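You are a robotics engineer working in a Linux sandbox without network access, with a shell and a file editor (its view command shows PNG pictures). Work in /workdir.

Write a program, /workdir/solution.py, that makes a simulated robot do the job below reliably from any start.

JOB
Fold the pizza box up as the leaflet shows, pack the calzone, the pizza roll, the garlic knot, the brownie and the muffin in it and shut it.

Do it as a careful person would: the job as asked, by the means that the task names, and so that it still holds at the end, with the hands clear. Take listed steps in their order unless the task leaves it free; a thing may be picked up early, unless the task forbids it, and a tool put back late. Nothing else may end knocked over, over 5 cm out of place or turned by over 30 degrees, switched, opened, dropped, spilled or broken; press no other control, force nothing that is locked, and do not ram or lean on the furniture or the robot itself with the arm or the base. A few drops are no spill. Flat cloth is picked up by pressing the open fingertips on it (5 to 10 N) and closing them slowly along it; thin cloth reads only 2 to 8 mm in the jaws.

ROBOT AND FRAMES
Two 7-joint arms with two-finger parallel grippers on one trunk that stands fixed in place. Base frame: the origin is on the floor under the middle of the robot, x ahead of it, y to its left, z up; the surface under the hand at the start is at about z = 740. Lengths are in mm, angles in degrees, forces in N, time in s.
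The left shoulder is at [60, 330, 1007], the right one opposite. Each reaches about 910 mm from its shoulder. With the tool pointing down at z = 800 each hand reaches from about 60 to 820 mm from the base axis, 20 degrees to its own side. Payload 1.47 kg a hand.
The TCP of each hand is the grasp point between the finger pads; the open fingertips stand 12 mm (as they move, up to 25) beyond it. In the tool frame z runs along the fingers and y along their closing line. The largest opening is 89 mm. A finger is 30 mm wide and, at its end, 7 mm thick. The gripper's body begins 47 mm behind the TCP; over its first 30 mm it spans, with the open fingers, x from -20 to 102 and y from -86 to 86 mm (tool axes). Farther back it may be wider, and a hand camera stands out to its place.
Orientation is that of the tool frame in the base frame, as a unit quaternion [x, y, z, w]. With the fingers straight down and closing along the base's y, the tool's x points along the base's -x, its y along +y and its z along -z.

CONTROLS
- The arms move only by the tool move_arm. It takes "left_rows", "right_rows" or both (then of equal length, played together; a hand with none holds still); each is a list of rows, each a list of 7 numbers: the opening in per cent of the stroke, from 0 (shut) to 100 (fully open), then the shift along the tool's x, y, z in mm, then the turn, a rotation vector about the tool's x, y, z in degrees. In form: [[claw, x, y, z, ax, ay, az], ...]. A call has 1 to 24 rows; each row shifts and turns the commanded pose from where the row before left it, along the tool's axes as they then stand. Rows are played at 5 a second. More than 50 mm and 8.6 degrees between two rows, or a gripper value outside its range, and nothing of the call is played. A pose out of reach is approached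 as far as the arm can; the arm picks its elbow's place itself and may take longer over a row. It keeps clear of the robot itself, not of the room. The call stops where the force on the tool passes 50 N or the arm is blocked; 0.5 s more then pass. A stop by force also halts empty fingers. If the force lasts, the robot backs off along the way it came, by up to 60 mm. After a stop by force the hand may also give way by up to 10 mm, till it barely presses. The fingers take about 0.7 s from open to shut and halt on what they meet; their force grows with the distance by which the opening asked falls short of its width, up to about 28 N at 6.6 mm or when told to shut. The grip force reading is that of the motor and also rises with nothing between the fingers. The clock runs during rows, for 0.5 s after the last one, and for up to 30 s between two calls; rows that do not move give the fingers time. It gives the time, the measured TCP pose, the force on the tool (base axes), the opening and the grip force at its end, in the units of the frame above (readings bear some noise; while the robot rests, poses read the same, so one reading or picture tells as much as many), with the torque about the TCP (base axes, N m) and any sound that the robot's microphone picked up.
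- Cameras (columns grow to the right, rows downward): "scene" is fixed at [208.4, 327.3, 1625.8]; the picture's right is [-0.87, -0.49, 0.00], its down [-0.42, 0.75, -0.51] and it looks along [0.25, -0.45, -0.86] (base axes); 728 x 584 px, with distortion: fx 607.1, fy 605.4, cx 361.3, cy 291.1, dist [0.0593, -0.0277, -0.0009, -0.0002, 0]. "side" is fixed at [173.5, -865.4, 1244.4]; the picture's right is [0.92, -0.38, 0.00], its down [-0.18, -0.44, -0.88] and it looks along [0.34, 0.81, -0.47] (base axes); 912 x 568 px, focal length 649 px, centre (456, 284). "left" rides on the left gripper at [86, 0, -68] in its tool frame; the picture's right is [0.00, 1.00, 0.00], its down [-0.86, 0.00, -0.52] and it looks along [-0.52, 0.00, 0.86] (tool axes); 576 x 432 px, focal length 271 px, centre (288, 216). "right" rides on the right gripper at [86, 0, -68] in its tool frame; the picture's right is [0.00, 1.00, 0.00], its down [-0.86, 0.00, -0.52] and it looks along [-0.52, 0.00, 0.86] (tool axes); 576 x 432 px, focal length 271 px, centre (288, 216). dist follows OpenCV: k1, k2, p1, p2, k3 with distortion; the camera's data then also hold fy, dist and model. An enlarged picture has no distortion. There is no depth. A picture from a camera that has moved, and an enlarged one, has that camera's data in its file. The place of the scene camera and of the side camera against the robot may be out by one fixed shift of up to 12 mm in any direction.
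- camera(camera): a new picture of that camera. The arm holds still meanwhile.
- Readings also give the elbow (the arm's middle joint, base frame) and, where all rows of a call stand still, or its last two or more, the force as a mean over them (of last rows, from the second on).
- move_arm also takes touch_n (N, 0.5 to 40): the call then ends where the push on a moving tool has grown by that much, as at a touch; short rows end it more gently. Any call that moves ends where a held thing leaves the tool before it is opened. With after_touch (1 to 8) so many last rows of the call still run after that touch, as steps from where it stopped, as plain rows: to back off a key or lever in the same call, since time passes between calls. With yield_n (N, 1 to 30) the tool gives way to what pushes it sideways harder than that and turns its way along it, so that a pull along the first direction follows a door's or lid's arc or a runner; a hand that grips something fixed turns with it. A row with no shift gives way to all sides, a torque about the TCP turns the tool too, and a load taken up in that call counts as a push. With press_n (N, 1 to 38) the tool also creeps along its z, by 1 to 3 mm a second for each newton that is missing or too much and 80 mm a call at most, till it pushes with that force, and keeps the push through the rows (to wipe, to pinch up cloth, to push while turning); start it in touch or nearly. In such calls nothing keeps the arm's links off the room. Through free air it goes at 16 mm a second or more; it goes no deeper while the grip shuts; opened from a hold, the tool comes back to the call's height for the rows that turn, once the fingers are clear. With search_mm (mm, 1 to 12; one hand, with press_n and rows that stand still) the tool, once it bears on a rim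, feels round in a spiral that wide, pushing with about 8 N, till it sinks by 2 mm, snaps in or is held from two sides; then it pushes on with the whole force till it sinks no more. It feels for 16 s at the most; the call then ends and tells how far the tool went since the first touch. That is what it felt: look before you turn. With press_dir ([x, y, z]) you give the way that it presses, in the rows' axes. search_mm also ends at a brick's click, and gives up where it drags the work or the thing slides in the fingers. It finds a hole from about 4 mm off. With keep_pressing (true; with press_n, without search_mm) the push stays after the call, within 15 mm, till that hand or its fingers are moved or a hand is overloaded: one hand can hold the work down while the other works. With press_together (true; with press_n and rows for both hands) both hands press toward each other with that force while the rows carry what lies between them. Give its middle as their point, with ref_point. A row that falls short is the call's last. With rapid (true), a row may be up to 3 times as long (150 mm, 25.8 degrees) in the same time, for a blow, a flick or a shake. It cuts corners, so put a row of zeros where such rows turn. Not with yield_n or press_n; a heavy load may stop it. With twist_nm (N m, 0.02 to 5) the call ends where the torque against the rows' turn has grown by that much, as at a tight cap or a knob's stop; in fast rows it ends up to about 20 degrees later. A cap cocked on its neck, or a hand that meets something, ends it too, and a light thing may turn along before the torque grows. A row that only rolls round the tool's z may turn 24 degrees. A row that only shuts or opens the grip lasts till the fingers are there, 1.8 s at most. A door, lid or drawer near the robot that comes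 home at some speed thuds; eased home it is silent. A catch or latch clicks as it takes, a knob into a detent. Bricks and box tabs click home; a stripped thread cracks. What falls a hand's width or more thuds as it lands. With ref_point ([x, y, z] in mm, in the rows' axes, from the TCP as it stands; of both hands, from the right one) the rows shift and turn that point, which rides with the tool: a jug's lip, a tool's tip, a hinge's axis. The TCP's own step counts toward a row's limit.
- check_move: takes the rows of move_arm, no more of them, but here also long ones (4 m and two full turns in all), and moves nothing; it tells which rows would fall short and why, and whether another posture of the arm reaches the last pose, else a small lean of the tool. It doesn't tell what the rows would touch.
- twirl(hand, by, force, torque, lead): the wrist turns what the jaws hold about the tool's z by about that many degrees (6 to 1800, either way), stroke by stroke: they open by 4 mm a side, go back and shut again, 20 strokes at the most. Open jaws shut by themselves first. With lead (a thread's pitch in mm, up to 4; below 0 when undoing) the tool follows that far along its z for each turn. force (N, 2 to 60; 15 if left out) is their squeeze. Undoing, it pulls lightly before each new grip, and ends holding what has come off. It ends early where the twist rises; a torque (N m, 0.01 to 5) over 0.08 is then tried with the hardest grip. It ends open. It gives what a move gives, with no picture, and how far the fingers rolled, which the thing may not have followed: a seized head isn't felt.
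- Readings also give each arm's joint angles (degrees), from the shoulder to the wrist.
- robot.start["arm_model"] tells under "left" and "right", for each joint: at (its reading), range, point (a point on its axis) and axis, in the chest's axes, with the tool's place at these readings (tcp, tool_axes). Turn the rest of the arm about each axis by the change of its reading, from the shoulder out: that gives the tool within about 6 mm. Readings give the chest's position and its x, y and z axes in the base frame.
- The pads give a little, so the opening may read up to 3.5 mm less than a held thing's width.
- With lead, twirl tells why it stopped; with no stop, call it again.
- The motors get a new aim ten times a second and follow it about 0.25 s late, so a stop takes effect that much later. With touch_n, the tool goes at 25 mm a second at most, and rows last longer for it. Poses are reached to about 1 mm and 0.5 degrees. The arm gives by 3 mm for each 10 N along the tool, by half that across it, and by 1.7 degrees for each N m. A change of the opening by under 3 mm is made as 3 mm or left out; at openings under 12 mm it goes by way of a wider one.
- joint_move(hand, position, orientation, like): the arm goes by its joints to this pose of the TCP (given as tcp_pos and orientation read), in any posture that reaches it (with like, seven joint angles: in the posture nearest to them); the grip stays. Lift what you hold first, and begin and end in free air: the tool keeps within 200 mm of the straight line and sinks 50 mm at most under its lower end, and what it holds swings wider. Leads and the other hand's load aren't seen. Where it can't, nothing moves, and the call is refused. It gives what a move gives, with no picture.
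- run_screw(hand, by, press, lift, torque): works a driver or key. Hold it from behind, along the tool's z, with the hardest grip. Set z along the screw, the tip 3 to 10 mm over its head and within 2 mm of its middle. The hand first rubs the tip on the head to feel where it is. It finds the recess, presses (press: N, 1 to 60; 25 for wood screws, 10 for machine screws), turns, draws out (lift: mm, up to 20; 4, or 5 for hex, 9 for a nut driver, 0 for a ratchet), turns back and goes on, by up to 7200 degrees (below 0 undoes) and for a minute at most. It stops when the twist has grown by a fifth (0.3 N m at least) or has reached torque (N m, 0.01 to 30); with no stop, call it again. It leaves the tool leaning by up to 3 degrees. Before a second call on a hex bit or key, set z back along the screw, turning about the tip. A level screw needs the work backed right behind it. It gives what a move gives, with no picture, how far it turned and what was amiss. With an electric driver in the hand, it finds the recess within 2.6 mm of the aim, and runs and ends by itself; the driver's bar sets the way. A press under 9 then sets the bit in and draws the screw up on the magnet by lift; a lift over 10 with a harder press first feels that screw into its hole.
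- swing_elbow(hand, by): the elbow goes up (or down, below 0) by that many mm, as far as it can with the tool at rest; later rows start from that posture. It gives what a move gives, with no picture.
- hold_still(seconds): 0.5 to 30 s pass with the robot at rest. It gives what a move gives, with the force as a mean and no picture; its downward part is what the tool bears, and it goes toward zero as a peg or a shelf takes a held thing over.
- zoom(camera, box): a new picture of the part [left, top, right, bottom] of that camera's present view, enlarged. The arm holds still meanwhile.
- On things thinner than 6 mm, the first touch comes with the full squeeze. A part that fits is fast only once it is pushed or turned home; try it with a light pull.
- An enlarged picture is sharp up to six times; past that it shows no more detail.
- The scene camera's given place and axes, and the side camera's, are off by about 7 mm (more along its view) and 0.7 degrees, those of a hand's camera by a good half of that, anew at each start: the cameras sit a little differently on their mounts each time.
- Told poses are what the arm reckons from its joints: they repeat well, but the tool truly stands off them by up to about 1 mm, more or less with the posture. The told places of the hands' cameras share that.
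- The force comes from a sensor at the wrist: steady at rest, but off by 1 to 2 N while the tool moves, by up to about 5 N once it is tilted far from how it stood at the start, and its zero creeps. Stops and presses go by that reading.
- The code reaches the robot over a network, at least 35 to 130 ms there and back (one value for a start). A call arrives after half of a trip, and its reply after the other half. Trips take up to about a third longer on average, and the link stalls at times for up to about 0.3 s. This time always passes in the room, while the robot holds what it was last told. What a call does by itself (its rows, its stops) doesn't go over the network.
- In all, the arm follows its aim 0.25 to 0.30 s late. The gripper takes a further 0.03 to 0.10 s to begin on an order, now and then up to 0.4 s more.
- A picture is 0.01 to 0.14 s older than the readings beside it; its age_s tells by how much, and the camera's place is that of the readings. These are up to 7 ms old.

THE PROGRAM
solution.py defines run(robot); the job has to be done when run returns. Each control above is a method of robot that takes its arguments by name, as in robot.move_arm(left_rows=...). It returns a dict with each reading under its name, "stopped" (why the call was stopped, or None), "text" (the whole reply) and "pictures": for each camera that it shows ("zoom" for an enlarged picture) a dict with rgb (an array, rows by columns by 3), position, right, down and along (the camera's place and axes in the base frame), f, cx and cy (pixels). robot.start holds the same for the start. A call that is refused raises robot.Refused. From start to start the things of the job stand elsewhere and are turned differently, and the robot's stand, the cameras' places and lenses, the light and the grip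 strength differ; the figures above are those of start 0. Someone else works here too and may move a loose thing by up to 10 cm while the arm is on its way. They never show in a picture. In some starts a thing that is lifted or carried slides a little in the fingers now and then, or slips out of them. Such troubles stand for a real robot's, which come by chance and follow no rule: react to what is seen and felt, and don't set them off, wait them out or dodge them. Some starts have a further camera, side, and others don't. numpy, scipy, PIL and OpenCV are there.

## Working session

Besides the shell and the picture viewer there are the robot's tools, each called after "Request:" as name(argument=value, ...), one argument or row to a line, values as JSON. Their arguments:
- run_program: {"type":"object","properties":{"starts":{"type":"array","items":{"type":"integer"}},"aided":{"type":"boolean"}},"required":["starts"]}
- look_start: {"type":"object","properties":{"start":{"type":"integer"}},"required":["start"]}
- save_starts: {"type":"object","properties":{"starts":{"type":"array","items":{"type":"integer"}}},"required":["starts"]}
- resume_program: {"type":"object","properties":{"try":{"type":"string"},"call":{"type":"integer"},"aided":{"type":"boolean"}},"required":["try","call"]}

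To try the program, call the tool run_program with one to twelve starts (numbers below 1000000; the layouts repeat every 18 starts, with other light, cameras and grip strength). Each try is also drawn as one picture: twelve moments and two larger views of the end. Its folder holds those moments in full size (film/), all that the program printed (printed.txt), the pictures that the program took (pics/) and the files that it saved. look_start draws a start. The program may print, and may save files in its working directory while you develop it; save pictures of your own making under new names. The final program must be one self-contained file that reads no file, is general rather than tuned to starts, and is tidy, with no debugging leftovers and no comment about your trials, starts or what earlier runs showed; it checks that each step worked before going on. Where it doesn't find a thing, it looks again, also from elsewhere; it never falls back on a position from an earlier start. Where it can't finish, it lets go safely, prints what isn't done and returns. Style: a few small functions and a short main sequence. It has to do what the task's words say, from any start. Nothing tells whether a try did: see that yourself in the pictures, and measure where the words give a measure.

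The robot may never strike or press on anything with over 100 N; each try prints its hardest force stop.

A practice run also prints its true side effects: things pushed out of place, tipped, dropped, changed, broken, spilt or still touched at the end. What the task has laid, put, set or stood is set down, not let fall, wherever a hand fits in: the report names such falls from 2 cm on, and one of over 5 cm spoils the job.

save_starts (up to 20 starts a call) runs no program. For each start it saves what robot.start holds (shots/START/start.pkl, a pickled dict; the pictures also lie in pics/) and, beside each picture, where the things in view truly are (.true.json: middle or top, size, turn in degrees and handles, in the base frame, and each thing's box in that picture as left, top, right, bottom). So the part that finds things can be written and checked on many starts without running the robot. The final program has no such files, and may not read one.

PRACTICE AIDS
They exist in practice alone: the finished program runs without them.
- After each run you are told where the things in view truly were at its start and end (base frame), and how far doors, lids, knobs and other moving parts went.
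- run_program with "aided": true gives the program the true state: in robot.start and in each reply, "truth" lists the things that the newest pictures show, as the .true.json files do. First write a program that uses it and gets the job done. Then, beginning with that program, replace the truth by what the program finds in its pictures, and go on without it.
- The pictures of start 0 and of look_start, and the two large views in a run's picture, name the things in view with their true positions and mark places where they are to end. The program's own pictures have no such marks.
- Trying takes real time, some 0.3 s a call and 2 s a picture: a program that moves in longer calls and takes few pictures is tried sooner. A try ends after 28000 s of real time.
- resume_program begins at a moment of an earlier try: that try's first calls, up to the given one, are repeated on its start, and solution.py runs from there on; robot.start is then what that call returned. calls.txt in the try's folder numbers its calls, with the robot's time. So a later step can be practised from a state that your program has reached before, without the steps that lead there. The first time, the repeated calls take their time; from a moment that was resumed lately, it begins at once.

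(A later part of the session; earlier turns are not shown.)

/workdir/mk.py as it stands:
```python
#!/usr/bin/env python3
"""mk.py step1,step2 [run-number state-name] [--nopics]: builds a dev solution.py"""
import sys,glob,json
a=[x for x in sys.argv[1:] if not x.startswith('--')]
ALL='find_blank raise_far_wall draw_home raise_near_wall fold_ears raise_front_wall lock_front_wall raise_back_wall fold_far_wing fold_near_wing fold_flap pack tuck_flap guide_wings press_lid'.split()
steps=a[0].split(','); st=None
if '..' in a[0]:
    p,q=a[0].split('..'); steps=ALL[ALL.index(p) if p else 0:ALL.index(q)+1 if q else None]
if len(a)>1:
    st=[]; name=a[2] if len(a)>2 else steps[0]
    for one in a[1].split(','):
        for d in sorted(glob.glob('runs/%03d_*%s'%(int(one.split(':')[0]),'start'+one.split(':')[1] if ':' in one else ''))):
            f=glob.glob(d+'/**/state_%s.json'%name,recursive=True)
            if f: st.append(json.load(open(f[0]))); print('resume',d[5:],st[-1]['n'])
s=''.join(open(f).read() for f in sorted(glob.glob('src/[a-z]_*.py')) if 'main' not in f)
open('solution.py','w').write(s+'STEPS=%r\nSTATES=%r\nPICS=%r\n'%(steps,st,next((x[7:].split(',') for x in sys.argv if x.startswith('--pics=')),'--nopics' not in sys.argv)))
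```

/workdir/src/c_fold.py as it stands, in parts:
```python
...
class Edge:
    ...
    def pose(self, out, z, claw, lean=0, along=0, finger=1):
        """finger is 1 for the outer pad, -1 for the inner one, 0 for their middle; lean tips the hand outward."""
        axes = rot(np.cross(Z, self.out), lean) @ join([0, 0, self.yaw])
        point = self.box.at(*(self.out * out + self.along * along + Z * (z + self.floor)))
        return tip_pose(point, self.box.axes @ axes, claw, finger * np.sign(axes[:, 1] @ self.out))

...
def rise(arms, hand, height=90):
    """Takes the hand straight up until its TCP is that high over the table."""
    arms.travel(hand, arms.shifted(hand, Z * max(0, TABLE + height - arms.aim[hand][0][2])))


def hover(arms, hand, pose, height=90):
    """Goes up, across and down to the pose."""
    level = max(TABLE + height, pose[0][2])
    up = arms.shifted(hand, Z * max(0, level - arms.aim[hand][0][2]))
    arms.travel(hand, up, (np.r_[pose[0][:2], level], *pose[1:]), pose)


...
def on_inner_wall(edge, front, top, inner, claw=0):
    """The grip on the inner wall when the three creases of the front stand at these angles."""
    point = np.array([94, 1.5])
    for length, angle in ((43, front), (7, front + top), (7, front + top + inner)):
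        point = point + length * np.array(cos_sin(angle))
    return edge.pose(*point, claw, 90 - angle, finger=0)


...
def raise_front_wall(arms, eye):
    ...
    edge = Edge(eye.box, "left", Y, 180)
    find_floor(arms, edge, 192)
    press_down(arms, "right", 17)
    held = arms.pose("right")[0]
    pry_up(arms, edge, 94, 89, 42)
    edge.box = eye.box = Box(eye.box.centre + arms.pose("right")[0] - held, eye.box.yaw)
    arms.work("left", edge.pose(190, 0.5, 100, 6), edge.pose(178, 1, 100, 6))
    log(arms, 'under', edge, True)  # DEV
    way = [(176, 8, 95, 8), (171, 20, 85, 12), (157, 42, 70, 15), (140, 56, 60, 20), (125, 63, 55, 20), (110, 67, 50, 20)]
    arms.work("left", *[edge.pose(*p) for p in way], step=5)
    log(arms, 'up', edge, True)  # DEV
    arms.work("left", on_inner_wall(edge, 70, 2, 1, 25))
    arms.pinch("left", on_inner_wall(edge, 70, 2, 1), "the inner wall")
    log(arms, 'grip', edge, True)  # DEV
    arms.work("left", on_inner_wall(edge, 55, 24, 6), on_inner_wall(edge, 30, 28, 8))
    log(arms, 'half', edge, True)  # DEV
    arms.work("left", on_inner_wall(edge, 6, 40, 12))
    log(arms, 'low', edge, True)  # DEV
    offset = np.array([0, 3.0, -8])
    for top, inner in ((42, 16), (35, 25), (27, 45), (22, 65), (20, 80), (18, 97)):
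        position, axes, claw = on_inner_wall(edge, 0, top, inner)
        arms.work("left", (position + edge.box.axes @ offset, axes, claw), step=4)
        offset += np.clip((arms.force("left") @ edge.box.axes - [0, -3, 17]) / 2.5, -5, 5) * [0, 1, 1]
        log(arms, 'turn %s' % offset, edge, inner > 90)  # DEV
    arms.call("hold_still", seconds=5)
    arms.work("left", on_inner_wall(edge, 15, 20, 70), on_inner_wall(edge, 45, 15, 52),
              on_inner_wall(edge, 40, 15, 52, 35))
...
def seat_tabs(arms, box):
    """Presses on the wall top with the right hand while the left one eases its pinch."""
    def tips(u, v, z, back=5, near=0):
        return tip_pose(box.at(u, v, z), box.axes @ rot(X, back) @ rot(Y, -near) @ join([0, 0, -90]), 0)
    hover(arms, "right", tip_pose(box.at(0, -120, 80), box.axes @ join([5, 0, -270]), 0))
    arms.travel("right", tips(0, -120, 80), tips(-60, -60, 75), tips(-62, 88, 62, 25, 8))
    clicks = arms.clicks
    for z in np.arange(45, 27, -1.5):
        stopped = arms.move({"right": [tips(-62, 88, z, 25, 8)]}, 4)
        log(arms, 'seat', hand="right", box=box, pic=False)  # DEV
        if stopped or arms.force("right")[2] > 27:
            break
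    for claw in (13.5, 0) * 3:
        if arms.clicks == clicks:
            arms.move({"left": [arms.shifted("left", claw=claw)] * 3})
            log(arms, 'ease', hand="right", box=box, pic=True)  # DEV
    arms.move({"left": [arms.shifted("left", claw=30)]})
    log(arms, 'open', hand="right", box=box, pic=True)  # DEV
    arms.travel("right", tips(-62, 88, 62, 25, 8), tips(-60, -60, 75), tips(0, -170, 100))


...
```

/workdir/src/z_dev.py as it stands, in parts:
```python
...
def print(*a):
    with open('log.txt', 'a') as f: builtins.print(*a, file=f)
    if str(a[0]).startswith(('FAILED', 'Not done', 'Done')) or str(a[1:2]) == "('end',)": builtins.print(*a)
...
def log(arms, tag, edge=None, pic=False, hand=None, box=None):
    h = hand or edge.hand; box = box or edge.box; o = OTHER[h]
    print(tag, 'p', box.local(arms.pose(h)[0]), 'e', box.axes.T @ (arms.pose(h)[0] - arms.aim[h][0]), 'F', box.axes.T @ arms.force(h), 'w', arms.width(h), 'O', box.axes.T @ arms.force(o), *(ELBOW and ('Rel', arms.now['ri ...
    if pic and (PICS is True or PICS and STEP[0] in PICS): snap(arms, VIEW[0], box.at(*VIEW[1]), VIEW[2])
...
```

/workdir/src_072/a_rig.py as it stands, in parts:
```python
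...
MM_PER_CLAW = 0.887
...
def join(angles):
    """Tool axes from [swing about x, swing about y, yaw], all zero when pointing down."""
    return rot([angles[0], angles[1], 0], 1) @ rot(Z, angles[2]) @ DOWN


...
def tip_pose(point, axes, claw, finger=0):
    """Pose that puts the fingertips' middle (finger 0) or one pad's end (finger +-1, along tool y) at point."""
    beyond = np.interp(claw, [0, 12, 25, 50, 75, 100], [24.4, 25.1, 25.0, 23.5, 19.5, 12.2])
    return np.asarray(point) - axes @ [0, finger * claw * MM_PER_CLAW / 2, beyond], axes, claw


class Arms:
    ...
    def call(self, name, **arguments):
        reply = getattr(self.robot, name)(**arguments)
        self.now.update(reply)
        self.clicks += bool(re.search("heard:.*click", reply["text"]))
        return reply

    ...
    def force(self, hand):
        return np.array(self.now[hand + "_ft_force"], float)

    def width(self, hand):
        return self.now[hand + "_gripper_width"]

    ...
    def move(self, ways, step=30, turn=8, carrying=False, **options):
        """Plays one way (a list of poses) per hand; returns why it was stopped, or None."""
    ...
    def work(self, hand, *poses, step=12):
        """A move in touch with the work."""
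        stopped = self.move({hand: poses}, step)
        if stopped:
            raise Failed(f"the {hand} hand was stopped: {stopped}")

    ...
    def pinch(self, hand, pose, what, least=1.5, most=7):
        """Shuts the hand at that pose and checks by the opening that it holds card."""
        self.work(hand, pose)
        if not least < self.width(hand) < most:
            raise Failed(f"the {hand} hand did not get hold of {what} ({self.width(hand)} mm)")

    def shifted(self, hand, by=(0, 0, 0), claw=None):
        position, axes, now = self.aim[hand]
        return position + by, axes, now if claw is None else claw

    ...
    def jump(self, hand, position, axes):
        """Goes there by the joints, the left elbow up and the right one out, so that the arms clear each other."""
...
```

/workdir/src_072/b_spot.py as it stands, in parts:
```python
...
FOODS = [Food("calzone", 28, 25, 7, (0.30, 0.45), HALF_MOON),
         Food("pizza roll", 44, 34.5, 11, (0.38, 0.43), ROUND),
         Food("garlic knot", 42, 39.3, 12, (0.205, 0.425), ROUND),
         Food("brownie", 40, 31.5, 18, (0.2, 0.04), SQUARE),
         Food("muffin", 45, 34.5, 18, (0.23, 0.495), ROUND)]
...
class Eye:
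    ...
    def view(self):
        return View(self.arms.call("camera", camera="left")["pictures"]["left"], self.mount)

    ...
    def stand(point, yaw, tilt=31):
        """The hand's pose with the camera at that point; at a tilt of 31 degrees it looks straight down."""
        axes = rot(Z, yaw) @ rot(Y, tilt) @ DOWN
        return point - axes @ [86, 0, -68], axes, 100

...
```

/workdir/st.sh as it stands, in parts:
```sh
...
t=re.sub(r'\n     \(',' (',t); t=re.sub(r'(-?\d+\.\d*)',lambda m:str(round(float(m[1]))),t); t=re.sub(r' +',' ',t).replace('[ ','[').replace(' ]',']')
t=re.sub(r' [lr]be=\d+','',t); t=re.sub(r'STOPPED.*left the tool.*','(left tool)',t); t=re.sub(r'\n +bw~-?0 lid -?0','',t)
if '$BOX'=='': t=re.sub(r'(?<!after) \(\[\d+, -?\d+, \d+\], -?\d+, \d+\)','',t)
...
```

```bash
cd /workdir; for s in 57 19 23; do echo "## $s"; sed -n "/== pack/,/ after /p" runs/075_start$s/log.txt | sed 's/  */ /g' | grep -v "^ find" | cut -c1-150 | head -60; done
```

```text
## 57
== pack call 198 t 339.1
 foods 201 
 rejump [81.3, -64.0, -73.2, 140.9, -35.5, 60.1, -55.4]
 foods 204 zone 0.80 [ 4. -1.] -3 | roll 0.73 [ 2. -1.] | knot 0.71 [ 4. -1.] | wnie 0.89 [2. 0.] 2 | ffin 0.71 [ 0. -1.]
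 foods 206 zone 0.77 [ 3. -1.] -3
 floor 36.39999999999998 [-0.4 0.6 1.6]
 gap 25 27.2 4.4
STOPPED stopped in row 9 (left hand): the held thing left the tool; the commanded pose is now the measured one
 carried stopped in row 9 (left hand): the held thing left the tool; the commanded pose is now the measured one 25.2 0.0 [ 0.1 0.6 -0.5]
 foods 213 zone 0.69 [ 4. -198.] -1
 foods 215 zone 0.62 [5. 3.] 9 | roll 0.77 [ 3. -1.] | knot 0.78 [ 1. -2.] | wnie 0.88 [2. 0.] 2 | ffin 0.75 [ 0. -1.]
 foods 217 zone 0.68 [6. 4.] -1
 floor 34.89999999999998 [ 0.2 0.4 -0.3]
 gap 25 24.5 0.4
 gap 21.5 21.6 0.0
 gap 18 19.2 3.6
STOPPED stopped in row 3 (left hand): the held thing left the tool; the commanded pose is now the measured one
 carried stopped in row 3 (left hand): the held thing left the tool; the commanded pose is now the measured one 17.7 0.0 [ 0.2 0.7 -0.1]
 foods 226 zone 0.69 [ 5. -202.] -12
 foods 228 zone 0.65 [5. 1.] 13 | roll 0.73 [ 3. -1.] | knot 0.72 [ 3. -2.] | wnie 0.89 [2. 0.] 2 | ffin 0.71 [ 0. -1.]
 floor 36.299999999999955 [0.2 0.5 0.5]
 gap 25 24.8 0.2
 gap 21.5 21.9 0.3
 gap 18 18.0 2.3
 foods 238 zone 0.66 [5. 3.] 8 | roll 0.75 [ 3. -1.] | knot 0.76 [ 2. -1.] | wnie 0.89 [2. 0.] 2 | ffin 0.74 [ 0. -1.]
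 foods 240 zone 0.62 [0. 3.] -2
 floor 36.5 [0.1 0.4 0.3]
 gap 25 25.2 0.1
 gap 21.5 21.2 0.7
 gap 18 18.4 0.3
 foods 249 zone 0.68 [5. 8.] -2 | roll 0.72 [ 2. -1.] | knot 0.73 [ 4. -1.] | wnie 0.88 [2. 0.] 2 | ffin 0.71 [ 0. -1.]
 foods 251 zone 0.72 [5. 6.] -2
 floor 36.700000000000045 [0.2 0.7 0.8]
 gap 25 25.2 0.7
 gap 21.5 21.2 0.1
 gap 18 18.4 0.1
 rejump [65.5, -34.9, -62.9, 143.1, 0.3, 50.6, -83.5]
 foods 261 zone 0.68 [5. 7.] -2 | roll 0.75 [ 3. -1.] | knot 0.75 [ 2. -2.] | wnie 0.89 [2. 0.] 2 | ffin 0.74 [ 0. -1.]
 floor 36.39999999999998 [0.1 0.4 0.8]
 gap 25 25.2 0.1
 gap 21.5 21.2 0.5
 gap 18 18.4 0.3
 foods 271 zone 0.68 [5. 8.] -2 | roll 0.74 [3. 0.] | knot 0.75 [ 3. -1.] | wnie 0.89 [2. 1.] 2 | ffin 0.73 [ 0. -1.]
 foods 273 zone 0.72 [5. 6.] -2
 floor 36.700000000000045 [0. 0.6 1.4]
 gap 25 25.2 0.3
 gap 21.5 21.2 0.1
 gap 18 18.9 1.9
FAILED pack the calzone is not in the box
 after ([442.0, -103.0, 741.0], -164.0, 0) fw=90 wt=77 rfe=90 iw=102 lf=68 lfe=90 llw=60
## 19
== pack call 204 t 326.9
 foods 207 
 rejump [81.6, -64.5, -73.0, 141.0, -36.2, 60.2, -54.7]
 foods 210 zone 0.84 [3. 0.] -1 | roll 0.71 [1. 0.] | knot 0.74 [ 1. -1.] | wnie 0.89 [0. 0.] -1 | ffin 0.73 [-1. -1.]
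 foods 212 zone 0.78 [ 1. -1.] -1
 floor 35.5 [-0.1 0. 1.3]
 gap 25 26.6 7.0
 carried None 26.6 6.9 [-0.1 0. -0.4]
 foods 220 roll 0.73 [ 1. -1.] | knot 0.77 [ 0. -2.] | wnie 0.89 [0. 0.] -1 | ffin 0.73 [-1. -1.]
 foods 222 roll 0.51 [11. 1.]
 foods 225 roll 0.73 [2. 0.] | knot 0.77 [-1. -1.] | wnie 0.88 [0. 0.] -1 | ffin 0.74 [-1. -1.]
 foods 227 roll 0.49 [11. 1.]
 floor 33.799999999999955 [0.4 0.4 2.3]
STOPPED stopped in row 3 (left hand): the held thing left the tool; the commanded pose is now the measured one
STOPPED stopped in row 2 (left hand): the held thing left the tool; the commanded pose is now the measured one
 gap 34.5 35.6 1.2
STOPPED stopped in row 3 (left hand): the held thing left the tool; the commanded pose is now the measured one
STOPPED stopped in row 2 (left hand): the held thing left the tool; the commanded pose is now the measured one
 gap 31.0 32.0 2.0
STOPPED stopped in row 3 (left hand): the held thing left the tool; the commanded pose is now the measured one
STOPPED stopped in row 2 (left hand): the held thing left the tool; the commanded pose is now the measured one
 gap 27.5 28.8 3.3
 carried None 28.8 2.5 [ 0.6 -0.2 -0.5]
 foods 244 knot 0.76 [ 0. -2.] | wnie 0.90 [1. 0.] -1 | ffin 0.74 [-1. -1.]
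 foods 246 knot 0.67 [2. 0.]
 floor 33.39999999999998 [ 0.9 -0.1 0.1]
 gap 39.3 41.8 7.1
 carried None 41.8 7.7 [-0.4 -0.4 -0.6]
 foods 255 wnie 0.88 [0. 0.] -1 | ffin 0.74 [-1. -1.]
 foods 257 wnie 0.59 [-1. 0.] -1
 floor 33.5 [-0.2 -0.2 1.2]
STOPPED stopped in row 3 (left hand): the held thing left the tool; the commanded pose is now the measured one
 gap 31.5 32.4 1.6
STOPPED stopped in row 3 (left hand): the held thing left the tool; the commanded pose is now the measured one
 gap 28.0 28.8 2.5
 carried None 28.8 1.3 [ 0. -0.6 -0.1]
 foods 267 zone 0.90 [-1. -1.] -1 | roll 0.53 [1. 6.] | knot 0.76 [-2. 0.] | wnie 0.75 [-1. -3.] 4
 foods 269 ffin 0.73 [-1. -1.]
 foods 271 ffin 0.83 [0. 0.]
 floor 32.700000000000045 [-0.3 -0.6 1.9]
 gap 34.5 36.7 5.2
 carried None 36.7 5.0 [-0.1 0. 0. ]
 foods 279 zone 0.90 [ 0. -1.] -1 | roll 0.51 [2. 6.] | knot 0.78 [-2. 0.] | wnie 0.74 [ 0. -2.] 4 | ffin 0.83 [-1. -1.]
 after ([443.0, -104.0, 741.0], -164.0, 0) lf=68 rs=89 wt=77 llw=60 rlw=60 rfe=90 iw=102 rbe=82
## 23
== pack call 201 t 333.1
 foods 204 
 rejump [81.7, -65.4, -73.2, 141.0, -36.7, 60.4, -54.3]
 foods 207 zone 0.84 [4. 0.] -2 | roll 0.77 [3. 1.] | knot 0.80 [ 1. -1.] | wnie 0.83 [1. 1.] -2 | ffin 0.79 [1. 0.]
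 foods 209 zone 0.76 [1. 0.] -2
 floor 35.700000000000045 [-0.6 -0.5 1.5]
 gap 25 27.4 4.9
 carried None 27.4 4.5 [ 0.1 -0.5 -1.1]
 foods 217 roll 0.78 [3. 1.] | knot 0.79 [1. 0.] | wnie 0.83 [1. 1.] 3 | ffin 0.79 [0. 1.]
 foods 219 roll 0.50 [8. 2.]
 floor 33.299999999999955 [ 0.1 -0.6 -0.9]
STOPPED stopped in row 3 (left hand): the held thing left the tool; the commanded pose is now the measured one
 gap 34.5 35.3 1.9
STOPPED stopped in row 3 (left hand): the held thing left the tool; the commanded pose is now the measured one
 gap 31.0 31.9 2.3
 gap 27.5 29.6 4.2
 carried None 29.6 5.1 [ 0.5 -0.4 -0.6]
 foods 232 knot 0.80 [ 1. -1.] | wnie 0.83 [1. 1.] 3 | ffin 0.79 [0. 0.]
 foods 234 knot 0.69 [1. 0.]
 floor 33.299999999999955 [-0.4 -1.1 -0.1]
 gap 39.3 41.4 4.7
 carried None 41.4 4.7 [ 0. -1. -0.8]
 foods 243 wnie 0.83 [1. 1.] -2 | ffin 0.79 [1. 0.]
 foods 245 wnie 0.66 [-3. 0.] 3
 floor 33.89999999999998 [-0.5 -0.8 1. ]
 gap 31.5 33.4 5.0
 carried None 33.4 4.6 [ 0.3 -0.8 -1.3]
 rejump [-98.2, 64.8, 106.9, 140.6, -36.3, 60.6, -55.2]
 foods 254 ffin 0.78 [1. 1.]
 foods 256 ffin 0.82 [-2. 1.]
 floor 32.700000000000045 [ 0.3 -0.7 -0.5]
STOPPED stopped in row 3 (left hand): the held thing left the tool; the commanded pose is now the measured one
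STOPPED stopped in row 2 (left hand): the held thing left the tool; the commanded pose is now the measured one
 gap 34.5 35.0 3.0
 carried None 35.0 3.0 [-0.1 -1. -1.6]
 foods 266 zone 0.88 [0. 0.] -2 | roll 0.55 [-38. 30.] | knot 0.77 [-1. 1.] | wnie 0.89 [-2. 0.] -1 | ffin 0.81 [-1. 1.]
 after ([446.0, -105.0, 741.0], -164.0, 0) lf=67 rs=89 wt=78 rlw=60 llw=60 rfe=90 iw=100 rbe=82
```

```bash
cd /workdir; ls runs | grep -E "^06[3-6]"; for d in runs/064_* runs/065_*; do echo $d; grep -E "side effects" $d/printed.txt | head -2; done; d=$(ls -d runs/065_* | head -1); sed -n '/^def exp/,/^$/p' $d/solution.py | head -50; cut -c1-220 $d/log.txt | head -40
```

```text
063_start22
064_start22
065_start22
066_start22
runs/064_start22
runs/065_start22
def exp(arms, eye):
    arms.work("left", on_front(eye.box, 30))
    eye.look_from([430, 240, 1040], 90)
    T = {t['name']: t for t in arms.now['truth']}
    def read(tag, n):
        out = ['%.1f/%.1f' % (arms.width('left'), arms.now['left_gripper_force'])]
        t0 = arms.now['clock']
        for _ in range(n):
            arms.call('hold_still', seconds=0.5)
            out.append('%.1f/%.1f' % (arms.width('left'), arms.now['left_gripper_force']))
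        print('  ', tag, ' '.join(out), 'dt %.2f' % ((arms.now['clock'] - t0) / max(n, 1)))
    def claw(*mm):
        t0 = arms.now['clock']
        r = arms.call('move_arm', left_rows=[[m / MM_PER_CLAW, 0, 0, 0, 0, 0, 0] for m in mm])
        arms.aim['left'] = (*arms.aim['left'][:2], mm[-1] / MM_PER_CLAW)
        return '%s (%.2fs)' % (mm, arms.now['clock'] - t0)
    for name, width, seqs in (('garlic knot', 42, [(41,), (46, 40), (46, 39), (46, 38), (46, 36), (33,)]),
                              ('pizza roll', 44, [(41,), (38,), (35,), (48, 38), (48, 36)]),
                              ('muffin', 45, [(39,), (50, 40.5), (40, 39.5, 39, 38.5, 38), (37.5, 37, 36.5, 36)]),
                              ('brownie', 40, [(34,), (45, 36), (45, 32)])):
        t = T[name]; print(name)
        hover(arms, 'left', tip_pose([*t['centre'][:2], 757], join([0, 0, t['yaw'] + 270]), (width + 14) / MM_PER_CLAW), 85)
        for seq in seqs:
            read(claw(*seq), 4)
        read(claw(width + 14), 0)
    print(arms.now['text'])

state 201 [445.0, -105.0, 16.0]
== exp call 201 t 338.0
garlic knot
   (41,) (1.00s) 42.0/1.4 42.0/0.7 42.0/1.0 42.0/0.4 42.0/1.3 dt 1.10
   (46, 40) (1.50s) 42.0/3.3 42.0/3.3 42.0/3.7 42.0/3.2 42.0/3.5 dt 1.07
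   (46, 39) (1.50s) 42.0/4.8 42.0/5.5 42.0/5.0 42.0/4.5 42.0/5.3 dt 1.10
   (46, 38) (1.40s) 42.0/7.8 42.0/8.4 42.0/7.9 42.0/7.0 42.0/8.0 dt 1.10
   (46, 36) (2.00s) 42.0/11.2 42.0/11.7 42.0/11.3 42.0/12.2 42.0/11.5 dt 1.10
   (33,) (0.80s) 42.0/18.9 42.0/19.2 42.0/19.1 42.0/19.2 42.0/19.0 dt 1.10
   (56,) (1.00s) 56.4/0.0 dt 0.00
pizza roll
   (41,) (1.20s) 40.8/1.6 40.8/0.8 40.8/1.8 40.8/1.3 40.8/1.2 dt 1.10
STOPPED stopped in row 1 (left hand): the held thing left the tool; the commanded pose is now the measured one
   (38,) (1.30s) 40.8/5.7 38.9/2.6 38.9/1.9 38.9/2.5 38.9/2.4 dt 1.10
   (35,) (1.00s) 37.2/3.6 37.2/3.8 37.2/3.6 37.2/4.5 37.2/4.4 dt 1.10
   (48, 38) (1.70s) 37.6/15.6 39.1/6.2 39.6/2.8 39.6/1.9 39.6/1.8 dt 1.10
   (48, 36) (1.90s) 37.6/4.2 37.6/3.6 37.6/3.7 37.6/3.9 37.6/3.7 dt 1.10
   (58,) (1.30s) 58.0/0.0 dt 0.00
muffin
   (39,) (2.10s) 40.4/2.6 40.8/3.6 40.8/2.5 40.4/1.9 40.4/1.7 dt 1.07
STOPPED stopped in row 2 (left hand): the held thing left the tool; the commanded pose is now the measured one
   (50, 40.5) (2.10s) 42.4/2.8 41.2/0.9 41.2/1.1 41.2/1.3 41.2/1.2 dt 1.10
   (40, 39.5, 39, 38.5, 38) (1.60s) 39.6/2.4 39.6/2.0 39.6/2.3 39.6/1.9 39.6/2.6 dt 1.10
   (37.5, 37, 36.5, 36) (1.50s) 38.4/3.7 38.4/3.7 38.4/3.6 38.4/2.9 38.4/3.3 dt 1.08
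   (59,) (1.10s) 58.8/0.1 dt 0.00
brownie
   (34,) (1.30s) 35.2/3.3 35.2/3.2 35.2/2.7 35.2/3.1 35.2/2.6 dt 1.10
   (45, 36) (1.50s) 36.8/2.0 36.8/1.7 36.8/1.7 36.8/1.6 36.8/1.2 dt 1.10
   (45, 32) (1.40s) 34.0/4.3 34.0/4.0 34.0/3.9 34.0/4.1 34.0/4.2 dt 1.10
   (54,) (1.00s) 53.5/0.0 dt 0.00
clock: 466.2
left_tcp_pos: [366.7, 122.7, 777.4]
left_orientation: [1.0, 0.009, -0.001, -0.004]
left_ft_force: [0.0, -0.1, 0.1]
left_mean force: [-0.03, -0.25, 0.25]
left_ft_torque: [0.01, -0.01, 0.0]
left_gripper_width: 53.5
left_gripper_force: 0.0
left_joint angles: [109.7, 14.9, -71.8, 148.1, 28.2, 30.6, 14.8]
left_elbow: [75.9, 227.0, 1286.0]
```

```bash
cd /workdir; for d in runs/066_* runs/072_start49 runs/075_start54; do echo "## $d"; sed -n "/== pack/,/ after /p" $d/log.txt | grep -E "gap|STOPPED" | sed 's/STOPPED.*/S/; s/  */ /g' | tr '\n' ';'; echo; done
```

```text
## runs/066_start22
 gap 25 27.1 5.2; gap 34.5 36.8 4.7; gap 39.3 42.0 4.7; gap 31.5 33.6 4.3; gap 34.5 36.8 4.8;
## runs/072_start49
 gap 25 27.3 5.0; gap 34.5 36.7 4.7; gap 39.3 42.0 6.6; gap 31.5 33.7 5.0; gap 34.5 36.7 5.9;
## runs/075_start54
 gap 25 27.2 4.3; gap 34.5 36.8 4.2; gap 39.3 40.7 2.1; gap 35.8 40.7 14.3; gap 31.5 33.2 5.5; gap 34.5 36.8 6.0;
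```

```bash
cd /workdir; python3 - <<'E'
p='src/c_fold.py'; s=open(p).read()
a=s.index('    way = [(176, 8, 95, 8)'); b=s.index('    offset = np.array([0, 3.0, -8])')
s=s[:a]+'''    way = [(174, 3, 90, 15), (167, 6, 75, 27), (160, 12, 60, 37), (151, 22, 45, 43), (143, 32, 35, 45), (137, 39, 30, 45)]
    arms.work("left", *[edge.pose(*p) for p in way], step=5)
    log(arms, 'up', edge, True)  # DEV
    arms.pinch("left", on_inner_wall(edge, 44, 1, 0), "the inner wall", most=4.5)
    log(arms, 'grip', edge, True)  # DEV
    arms.work("left", on_inner_wall(edge, 28, 24, 6), on_inner_wall(edge, 6, 40, 12))
    log(arms, 'low', edge, True)  # DEV
'''+s[b:]
a=s.index('    for z in np.arange(45, 27, -1.5):'); b=s.index('    arms.move({"left": [arms.shifted("left", claw=30)]})')
s=s[:a]+'''    heights = iter(np.arange(45, 25, -1.5))
    for claw in (13.5, 0) * 5:
        while arms.force("right")[2] < 23 and (z := next(heights, None)):
            arms.move({"right": [tips(-62, 88, z, 25, 8)]}, 4)
            log(arms, 'seat', hand="right", box=box, pic=False)  # DEV
        arms.move({"left": [arms.shifted("left", claw=claw)] * 3})
        log(arms, 'ease', hand="right", box=box, pic=True)  # DEV
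        if arms.clicks > clicks:
            break
'''+s[b:]
open(p,'w').write(s)
E
cat > src/y_exp.py <<'E'
def exp(arms, eye):
    arms.jump("right", [330, -450, 1000], join([0, 0, -90]))
    arms.jump("left", *eye.stand(np.array([430, 200, 1040.]), 90)[:2])
    eye.view()
    T = {t['name']: t for t in arms.now['truth']}
    rng = np.random.default_rng(1)
    for food in FOODS[1], FOODS[3], FOODS[4]:
        t = T[food.name]; out = []
        for k in range(6):
            off = [0, 3, -3, 2, -2, 0][k]
            axes = join([0, 0, t['yaw'] + 270 + rng.uniform(-4, 4)])
            c = np.r_[t['centre'][:2], 757] + off * axes[:, 1]
            hover(arms, 'left', tip_pose(c, axes, (food.width + 17) / MM_PER_CLAW), 85 if k == 0 else 0)
            gaps = np.r_[food.width + 8, np.linspace(food.width + 5, food.gap + 1, 12)]
            r = arms.call('move_arm', left_rows=[[g / MM_PER_CLAW, 0, 0, 0, 0, 0, 0] for g in gaps]); t0 = arms.now['clock']
            arms.aim['left'] = (*arms.aim['left'][:2], gaps[-1] / MM_PER_CLAW)
            s = '%s%.1f/%.1f' % ('!' if r['stopped'] else '', arms.width('left'), arms.now['left_gripper_force'])
            if r['stopped']: s += re.findall(r'row \d+', r['stopped'])[0]
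            r = arms.move({'left': [arms.shifted('left', 10 * Z), arms.shifted('left', -off * axes[:, 1])]}, 5, carrying=True)
            out.append(s + '>%s%.1f/%.1f' % ('!' if r else '', arms.width('left'), arms.now['left_gripper_force']))
            arms.work('left', arms.shifted('left', claw=(food.width + 17) / MM_PER_CLAW))
        print('Done', food.name, ' '.join(out))
    rise(arms, 'left', 120)
E
./mk.py exp --nopics
```

```text
(no output)
```

Request:
run_program(
  starts=[19,23,54],
  aided=true,
)

```text
start 19: the program ran to its end; ended at 146 s after 77 calls; force stops 0; side effects: brownie broken; pizza roll broken; muffin broken; picture: runs/076_start19/film.png
truly, at the start (base frame, mm): pizza box middle [458.0, -161.0, 741.0], turned 176.0 degrees; calzone middle [328.0, 196.0, 764.0], turned -84.0 degrees; pizza box inside top [458.0, -162.0, 743.0], turned 176.0 degrees; pizza roll middle [429.0, 211.0, 763.0], turned -84.0 degrees; garlic knot middle [530.0, 222.0, 763.0], turned -84.0 degrees; brownie middle [386.0, 134.0, 763.0], turned -84.0 degrees; muffin middle [487.0, 145.0, 766.0], turned -84.0 degrees; pizza box front wall middle [465.0, -45.0, 741.0], turned to -0.0 degrees (shut 90.0, open 0.0); bread board middle [433.0, 175.0, 746.0], turned -84.0 degrees; pizza box wall top middle [467.0, -20.0, 741.0], turned to 0.0 degrees (shut 90.0, open 0.0); pizza box right side middle [347.0, -154.0, 741.0], turned to 0.0 degrees (shut 90.0, open 0.0); pizza box inner wall middle [468.0, 4.0, 741.0], turned to 0.0 degrees (shut 90.0, open 0.0); pizza box right front ear middle [355.0, -36.0, 741.0], turned to -0.0 degrees (shut 90.0, open 0.0); pizza box left side middle [568.0, -168.0, 741.0], turned to 0.0 degrees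 (shut 90.0, open 0.0); pizza box left front ear middle [576.0, -50.0, 741.0], turned to -0.0 degrees (shut 90.0, open 0.0); pizza box back wall middle [450.0, -276.0, 741.0], turned to -0.0 degrees (shut 90.0, open 0.0)
truly, at the end (base frame, mm): pizza box middle [458.0, -161.0, 741.0], turned 176.0 degrees; calzone middle [328.0, 196.0, 764.0], turned -84.0 degrees; pizza box inside top [458.0, -162.0, 743.0], turned 176.0 degrees; pizza roll middle [429.0, 211.0, 763.0], turned -83.0 degrees; garlic knot middle [530.0, 222.0, 763.0], turned -84.0 degrees; brownie middle [384.0, 134.0, 763.0], turned -84.0 degrees; muffin middle [488.0, 145.0, 766.0], turned -82.0 degrees; bread board middle [433.0, 175.0, 746.0], turned -84.0 degrees; pizza box inner wall middle [468.0, 4.0, 741.0], turned to 0.0 degrees (shut 90.0, open 0.0); pizza box wall top middle [467.0, -20.0, 741.0], turned to 0.0 degrees (shut 90.0, open 0.0); dishtowel middle [677.0, 156.0, 768.0], its own corners [[634.0, 176.0, 741.0], [664.0, 237.0, 766.0], [632.0, 220.0, 768.0], [717.0, 38.0, 754.0]], 16% lying open; pizza box front wall middle [465.0, -45.0, 741.0], turned to -0.0 degrees (shut 90.0, open 0.0); pizza box left front ear middle [576.0, -50.0, 741.0], turned to -0.0 degrees (shut 90.0, open 0.0); pizza box right front ear middle [355.0, -36.0, 741.0], turned to -0.0 degrees (shut 90.0, open 0.0); pizza box right lid wing middle [342.0, -383.0, 741.0], turned to 0.0 degrees (shut 90.0, open 0.0); pizza box lid flap middle [436.0, -492.0, 741.0], turned to 0.0 degrees (shut 90.0, open 0.0)
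truly, parts that move: pizza box front wall turns from 90 (shut) to 0 (open) degrees: -0 at the start, -0 to -0 on the way, -0 at the end; pizza box wall top turns from 90 (shut) to 0 (open) degrees: 0 at the start, 0 to 0 on the way, 0 at the end; pizza box right side turns from 90 (shut) to 0 (open) degrees: 0 at the start, 0 to 0 on the way, 0 at the end; pizza box inner wall turns from 90 (shut) to 0 (open) degrees: 0 at the start, 0 to 0 on the way, 0 at the end; pizza box right front ear turns from 90 (shut) to 0 (open) degrees: -0 at the start, -0 to -0 on the way, -0 at the end; pizza box left side turns from 90 (shut) to 0 (open) degrees: 0 at the start, 0 to 0 on the way, 0 at the end; pizza box left front ear turns from 90 (shut) to 0 (open) degrees: -0 at the start, -0 to -0 on the way, -0 at the end; pizza box back wall turns from 90 (shut) to 0 (open) degrees: -0 at the start, -0 to -0 on the way, -0 at the end
Done pizza roll 45.4/0.4>!36.7/2.8 36.4/2.1>36.4/2.1 35.3/3.9>35.3/3.5 36.4/2.3>36.4/2.5 36.4/1.2>36.4/2.1 !36.4/2.2row 13>36.0/1.1
Done brownie 33.5/2.4>33.5/2.4 32.4/3.0>32.4/3.3 33.5/2.2>33.5/2.6 32.4/3.4>32.4/3.4 32.8/2.8>32.8/2.9 !34.9/4.6row 13>32.8/2.6
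Done muffin 37.4/4.4>37.4/4.4 !36.7/6.0row 13>!37.1/4.5 36.7/2.2>36.7/1.9 36.4/2.6>36.4/2.7 35.6/3.4>35.6/3.2 36.4/2.7>36.0/2.7
== end call 77 t 146.4

start 23: the program ran to its end; ended at 146 s after 77 calls; force stops 0; side effects: brownie broken; muffin broken; picture: runs/076_start23/film.png
truly, at the start (base frame, mm): pizza box middle [374.0, -173.0, 741.0], turned 171.0 degrees; calzone middle [301.0, 192.0, 764.0], turned -83.0 degrees; pizza box inside top [374.0, -175.0, 743.0], turned 171.0 degrees; pizza roll middle [402.0, 209.0, 763.0], turned -83.0 degrees; garlic knot middle [503.0, 222.0, 763.0], turned -83.0 degrees; brownie middle [361.0, 131.0, 763.0], turned -83.0 degrees; muffin middle [462.0, 144.0, 766.0], turned -83.0 degrees; pizza box left side middle [484.0, -191.0, 741.0], turned to 0.0 degrees (shut 90.0, open 0.0); pizza box left front ear middle [503.0, -75.0, 741.0], turned to -0.0 degrees (shut 90.0, open 0.0); pizza box front wall middle [393.0, -59.0, 741.0], turned to -0.0 degrees (shut 90.0, open 0.0); pizza box wall top middle [397.0, -34.0, 741.0], turned to 0.0 degrees (shut 90.0, open 0.0); pizza box inner wall middle [401.0, -10.0, 741.0], turned to 0.0 degrees (shut 90.0, open 0.0); pizza box left back ear middle [465.0, -304.0, 741.0], turned to 0.0 degrees (shut 90.0, open 0.0); bread board middle [407.0, 173.0, 746.0], turned -83.0 degrees; pizza box back wall middle [356.0, -287.0, 741.0], turned to -0.0 degrees (shut 90.0, open 0.0); pizza box right side middle [265.0, -155.0, 741.0], turned to 0.0 degrees (shut 90.0, open 0.0)
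truly, at the end (base frame, mm): pizza box middle [374.0, -173.0, 741.0], turned 171.0 degrees; calzone middle [301.0, 192.0, 764.0], turned -83.0 degrees; pizza box inside top [374.0, -175.0, 743.0], turned 171.0 degrees; pizza roll middle [403.0, 209.0, 763.0], turned -81.0 degrees; garlic knot middle [503.0, 222.0, 763.0], turned -83.0 degrees; brownie middle [358.0, 130.0, 763.0], turned -83.0 degrees; muffin middle [463.0, 143.0, 766.0], turned -81.0 degrees; bread board middle [407.0, 173.0, 746.0], turned -83.0 degrees; pizza box inner wall middle [401.0, -10.0, 741.0], turned to 0.0 degrees (shut 90.0, open 0.0); pizza box wall top middle [397.0, -34.0, 741.0], turned to 0.0 degrees (shut 90.0, open 0.0); dishtowel middle [677.0, 156.0, 768.0], its own corners [[634.0, 176.0, 741.0], [664.0, 237.0, 766.0], [632.0, 220.0, 768.0], [717.0, 38.0, 754.0]], 16% lying open; pizza box front wall middle [393.0, -59.0, 741.0], turned to -0.0 degrees (shut 90.0, open 0.0); pizza box left front ear middle [503.0, -75.0, 741.0], turned to -0.0 degrees (shut 90.0, open 0.0); pizza box lid flap middle [320.0, -501.0, 741.0], turned to 0.0 degrees (shut 90.0, open 0.0); pizza box lid middle [338.0, -396.0, 741.0], turned to 0.0 degrees (shut 90.0, open 0.0); pizza box right front ear middle [285.0, -39.0, 741.0], turned to -0.0 degrees (shut 90.0, open 0.0)
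truly, parts that move: pizza box left side turns from 90 (shut) to 0 (open) degrees: 0 at the start, 0 to 0 on the way, 0 at the end; pizza box left front ear turns from 90 (shut) to 0 (open) degrees: -0 at the start, -0 to -0 on the way, -0 at the end; pizza box front wall turns from 90 (shut) to 0 (open) degrees: -0 at the start, -0 to -0 on the way, -0 at the end; pizza box wall top turns from 90 (shut) to 0 (open) degrees: 0 at the start, 0 to 0 on the way, 0 at the end; pizza box inner wall turns from 90 (shut) to 0 (open) degrees: 0 at the start, 0 to 0 on the way, 0 at the end; pizza box left back ear turns from 90 (shut) to 0 (open) degrees: 0 at the start, 0 to 0 on the way, 0 at the end; pizza box back wall turns from 90 (shut) to 0 (open) degrees: -0 at the start, -0 to -0 on the way, -0 at the end; pizza box right side turns from 90 (shut) to 0 (open) degrees: 0 at the start, 0 to 0 on the way, 0 at the end
Done pizza roll 37.2/4.1>37.2/4.0 37.2/3.6>37.2/3.6 36.1/6.6>!35.7/4.5 36.9/3.4>36.9/3.9 36.5/3.7>36.5/3.4 36.9/3.7>36.9/2.4
Done brownie 33.1/2.1>33.1/1.9 33.1/1.9>33.1/2.2 32.7/2.0>32.7/2.5 !33.8/2.7row 13>!33.1/1.7 !33.1/0.3row 13>33.1/1.4 31.5/1.9>31.5/1.4
Done muffin 37.6/0.1>!36.5/3.8 !37.2/3.8row 13>36.5/1.5 36.1/1.9>35.7/2.5 36.1/3.0>36.1/2.2 36.1/1.9>36.1/1.7 36.1/2.9>35.7/2.2
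== end call 77 t 145.7

start 54: the program ran to its end; ended at 147 s after 77 calls; force stops 0; side effects: none; picture: runs/076_start54/film.png
truly, at the start (base frame, mm): pizza box middle [493.0, -127.0, 741.0], turned 166.0 degrees; calzone middle [305.0, 168.0, 764.0], turned -72.0 degrees; pizza box inside top [493.0, -129.0, 743.0], turned 166.0 degrees; pizza roll middle [401.0, 203.0, 763.0], turned -72.0 degrees; garlic knot middle [498.0, 234.0, 763.0], turned -72.0 degrees; brownie middle [375.0, 119.0, 763.0], turned -72.0 degrees; muffin middle [472.0, 150.0, 766.0], turned -72.0 degrees; pizza box left side middle [601.0, -154.0, 741.0], turned to 0.0 degrees (shut 90.0, open 0.0); pizza box left back ear middle [572.0, -265.0, 741.0], turned to 0.0 degrees (shut 90.0, open 0.0); pizza box back wall middle [465.0, -239.0, 741.0], turned to -0.0 degrees (shut 90.0, open 0.0); pizza box leaflet middle [764.0, -239.0, 873.0], turned -97.0 degrees; pizza box left front ear middle [629.0, -39.0, 741.0], turned to -0.0 degrees (shut 90.0, open 0.0); pizza box front wall middle [521.0, -15.0, 741.0], turned to -0.0 degrees (shut 90.0, open 0.0); pizza box right side middle [386.0, -100.0, 741.0], turned to 0.0 degrees (shut 90.0, open 0.0); pizza box wall top middle [527.0, 10.0, 741.0], turned to 0.0 degrees (shut 90.0, open 0.0); pizza box left lid wing middle [536.0, -374.0, 741.0], turned to 0.0 degrees (shut 90.0, open 0.0)
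truly, at the end (base frame, mm): pizza box middle [493.0, -127.0, 741.0], turned 166.0 degrees; calzone middle [306.0, 168.0, 764.0], turned -72.0 degrees; pizza box inside top [493.0, -129.0, 743.0], turned 166.0 degrees; pizza roll middle [400.0, 202.0, 763.0], turned -72.0 degrees; garlic knot middle [499.0, 234.0, 763.0], turned -72.0 degrees; brownie middle [373.0, 118.0, 763.0], turned -71.0 degrees; muffin middle [474.0, 150.0, 766.0], turned -72.0 degrees; bread board middle [413.0, 169.0, 746.0], turned -72.0 degrees; pizza box inner wall middle [533.0, 33.0, 741.0], turned to 0.0 degrees (shut 90.0, open 0.0); pizza box right front ear middle [415.0, 14.0, 741.0], turned to -0.0 degrees (shut 90.0, open 0.0); pizza box wall top middle [527.0, 10.0, 741.0], turned to 0.0 degrees (shut 90.0, open 0.0); pizza box front wall middle [521.0, -15.0, 741.0], turned to -0.0 degrees (shut 90.0, open 0.0); dishtowel middle [677.0, 156.0, 768.0], its own corners [[634.0, 176.0, 741.0], [664.0, 237.0, 766.0], [632.0, 220.0, 768.0], [717.0, 38.0, 754.0]], 16% lying open; pizza box lid flap middle [413.0, -449.0, 741.0], turned to 0.0 degrees (shut 90.0, open 0.0); pizza box left front ear middle [629.0, -39.0, 741.0], turned to -0.0 degrees (shut 90.0, open 0.0); pizza box right lid wing middle [340.0, -325.0, 741.0], turned to 0.0 degrees (shut 90.0, open 0.0)
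truly, parts that move: pizza box left side turns from 90 (shut) to 0 (open) degrees: 0 at the start, 0 to 0 on the way, 0 at the end; pizza box left back ear turns from 90 (shut) to 0 (open) degrees: 0 at the start, 0 to 0 on the way, 0 at the end; pizza box back wall turns from 90 (shut) to 0 (open) degrees: -0 at the start, -0 to -0 on the way, -0 at the end; pizza box left front ear turns from 90 (shut) to 0 (open) degrees: -0 at the start, -0 to -0 on the way, -0 at the end; pizza box front wall turns from 90 (shut) to 0 (open) degrees: -0 at the start, -0 to -0 on the way, -0 at the end; pizza box right side turns from 90 (shut) to 0 (open) degrees: 0 at the start, 0 to 0 on the way, 0 at the end; pizza box wall top turns from 90 (shut) to 0 (open) degrees: 0 at the start, 0 to 0 on the way, 0 at the end; pizza box left lid wing turns from 90 (shut) to 0 (open) degrees: 0 at the start, 0 to 0 on the way, 0 at the end
Done pizza roll 37.7/3.8>37.2/3.5 !37.9/3.6row 13>36.4/2.0 36.8/2.6>36.4/2.6 36.8/2.6>36.4/2.5 36.8/3.0>36.8/2.1 36.8/3.2>36.8/2.2
Done brownie 34.0/3.4>34.0/4.4 34.0/4.3>34.0/4.0 34.0/5.1>34.0/4.8 34.4/3.5>34.4/3.5 33.6/4.1>33.6/4.2 33.6/4.2>34.0/3.6
Done muffin 37.7/5.0>37.7/4.5 37.7/4.7>37.7/4.2 37.7/4.8>37.7/5.5 37.7/4.6>37.7/4.6 37.7/4.9>37.7/4.4 37.7/5.0>37.7/4.6
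== end call 77 t 146.8
```

```bash
cd /workdir; cat > src/y_exp.py <<'E'
def exp(arms, eye):
    arms.jump("right", [330, -450, 1000], join([0, 0, -90]))
    arms.jump("left", *eye.stand(np.array([430, 200, 1040.]), 90)[:2])
    eye.view()
    T = {t['name']: t for t in arms.now['truth']}
    r = arms.robot.check_move(left_rows=[[50, 0, 0, 0, 0, 0, 0]]); print('Done', list(r))
    fast = 'left_gripper_width' in r
    for food in FOODS[1], FOODS[3], FOODS[4]:
        t = T[food.name]
        axes = join([0, 0, t['yaw'] + 270])
        hover(arms, 'left', tip_pose(np.r_[t['centre'][:2], 757], axes, (food.width + 17) / MM_PER_CLAW), 85)
        for less in (3, 4.5, 6, 7.5):
            g = food.width - less; t0 = arms.now['clock']
            r = arms.call('move_arm', left_rows=[[g / MM_PER_CLAW, 0, 0, 0.3, 0, 0, 0]])
            arms.aim['left'] = (arms.aim['left'][0] - 0.3 * Z, axes, g / MM_PER_CLAW)
            out = ['%s%.1f/%.1f' % ('!' if r['stopped'] else '', arms.width('left'), arms.now['left_gripper_force'])]; t1 = arms.now['clock']
            for k in range(11):
                arms.call('check_move', left_rows=[[50, 0, 0, 0, 0, 0, 0]]) if fast else arms.call('camera', camera='left')
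                out.append('%.1f/%.1f' % (arms.width('left'), arms.now['left_gripper_force']))
            print(food.name[-5:], g, '%.2f %.2f' % (t1 - t0, arms.now['clock'] - t1), ' '.join(out))
            arms.work('left', arms.shifted('left', claw=(food.width + 17) / MM_PER_CLAW))
    rise(arms, 'left', 120)
E
./mk.py exp --nopics
```

```text
(no output)
```

Request:
run_program(
  starts=[19],
  aided=true,
)

```text
start 19: the program ran to its end; ended at 49 s after 165 calls; force stops 0; side effects: brownie broken; pizza roll broken; picture: runs/077_start19/film.png
truly, at the start (base frame, mm): pizza box middle [458.0, -161.0, 741.0], turned 176.0 degrees; calzone middle [328.0, 196.0, 764.0], turned -84.0 degrees; pizza box inside top [458.0, -162.0, 743.0], turned 176.0 degrees; pizza roll middle [429.0, 211.0, 763.0], turned -84.0 degrees; garlic knot middle [530.0, 222.0, 763.0], turned -84.0 degrees; brownie middle [386.0, 134.0, 763.0], turned -84.0 degrees; muffin middle [487.0, 145.0, 766.0], turned -84.0 degrees; pizza box front wall middle [465.0, -45.0, 741.0], turned to -0.0 degrees (shut 90.0, open 0.0); bread board middle [433.0, 175.0, 746.0], turned -84.0 degrees; pizza box wall top middle [467.0, -20.0, 741.0], turned to 0.0 degrees (shut 90.0, open 0.0); pizza box right side middle [347.0, -154.0, 741.0], turned to 0.0 degrees (shut 90.0, open 0.0); pizza box inner wall middle [468.0, 4.0, 741.0], turned to 0.0 degrees (shut 90.0, open 0.0); pizza box right front ear middle [355.0, -36.0, 741.0], turned to -0.0 degrees (shut 90.0, open 0.0); pizza box left side middle [568.0, -168.0, 741.0], turned to 0.0 degrees (shut 90.0, open 0.0); pizza box left front ear middle [576.0, -50.0, 741.0], turned to -0.0 degrees (shut 90.0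, open 0.0); pizza box back wall middle [450.0, -276.0, 741.0], turned to -0.0 degrees (shut 90.0, open 0.0)
truly, at the end (base frame, mm): pizza box middle [458.0, -161.0, 741.0], turned 176.0 degrees; calzone middle [328.0, 196.0, 764.0], turned -84.0 degrees; pizza box inside top [458.0, -162.0, 743.0], turned 176.0 degrees; pizza roll middle [429.0, 211.0, 763.0], turned -84.0 degrees; garlic knot middle [530.0, 222.0, 763.0], turned -84.0 degrees; brownie middle [387.0, 135.0, 763.0], turned -84.0 degrees; muffin middle [488.0, 145.0, 766.0], turned -84.0 degrees; bread board middle [433.0, 175.0, 746.0], turned -84.0 degrees; pizza box inner wall middle [468.0, 4.0, 741.0], turned to 0.0 degrees (shut 90.0, open 0.0); pizza box wall top middle [467.0, -20.0, 741.0], turned to 0.0 degrees (shut 90.0, open 0.0); dishtowel middle [677.0, 156.0, 768.0], its own corners [[634.0, 176.0, 741.0], [664.0, 237.0, 766.0], [632.0, 220.0, 768.0], [717.0, 38.0, 754.0]], 16% lying open; pizza box front wall middle [465.0, -45.0, 741.0], turned to -0.0 degrees (shut 90.0, open 0.0); pizza box left front ear middle [576.0, -50.0, 741.0], turned to -0.0 degrees (shut 90.0, open 0.0); pizza box right front ear middle [355.0, -36.0, 741.0], turned to -0.0 degrees (shut 90.0, open 0.0); pizza box right lid wing middle [342.0, -383.0, 741.0], turned to 0.0 degrees (shut 90.0, open 0.0); pizza box lid flap middle [436.0, -492.0, 741.0], turned to 0.0 degrees (shut 90.0, open 0.0)
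truly, parts that move: pizza box front wall turns from 90 (shut) to 0 (open) degrees: -0 at the start, -0 to -0 on the way, -0 at the end; pizza box wall top turns from 90 (shut) to 0 (open) degrees: 0 at the start, 0 to 0 on the way, 0 at the end; pizza box right side turns from 90 (shut) to 0 (open) degrees: 0 at the start, 0 to 0 on the way, 0 at the end; pizza box inner wall turns from 90 (shut) to 0 (open) degrees: 0 at the start, 0 to 0 on the way, 0 at the end; pizza box right front ear turns from 90 (shut) to 0 (open) degrees: -0 at the start, -0 to -0 on the way, -0 at the end; pizza box left side turns from 90 (shut) to 0 (open) degrees: 0 at the start, 0 to 0 on the way, 0 at the end; pizza box left front ear turns from 90 (shut) to 0 (open) degrees: -0 at the start, -0 to -0 on the way, -0 at the end; pizza box back wall turns from 90 (shut) to 0 (open) degrees: -0 at the start, -0 to -0 on the way, -0 at the end
Done ['stopped', 'text', 'every row is in reach', 'truth', 'pictures']
== end call 165 t 48.6
```

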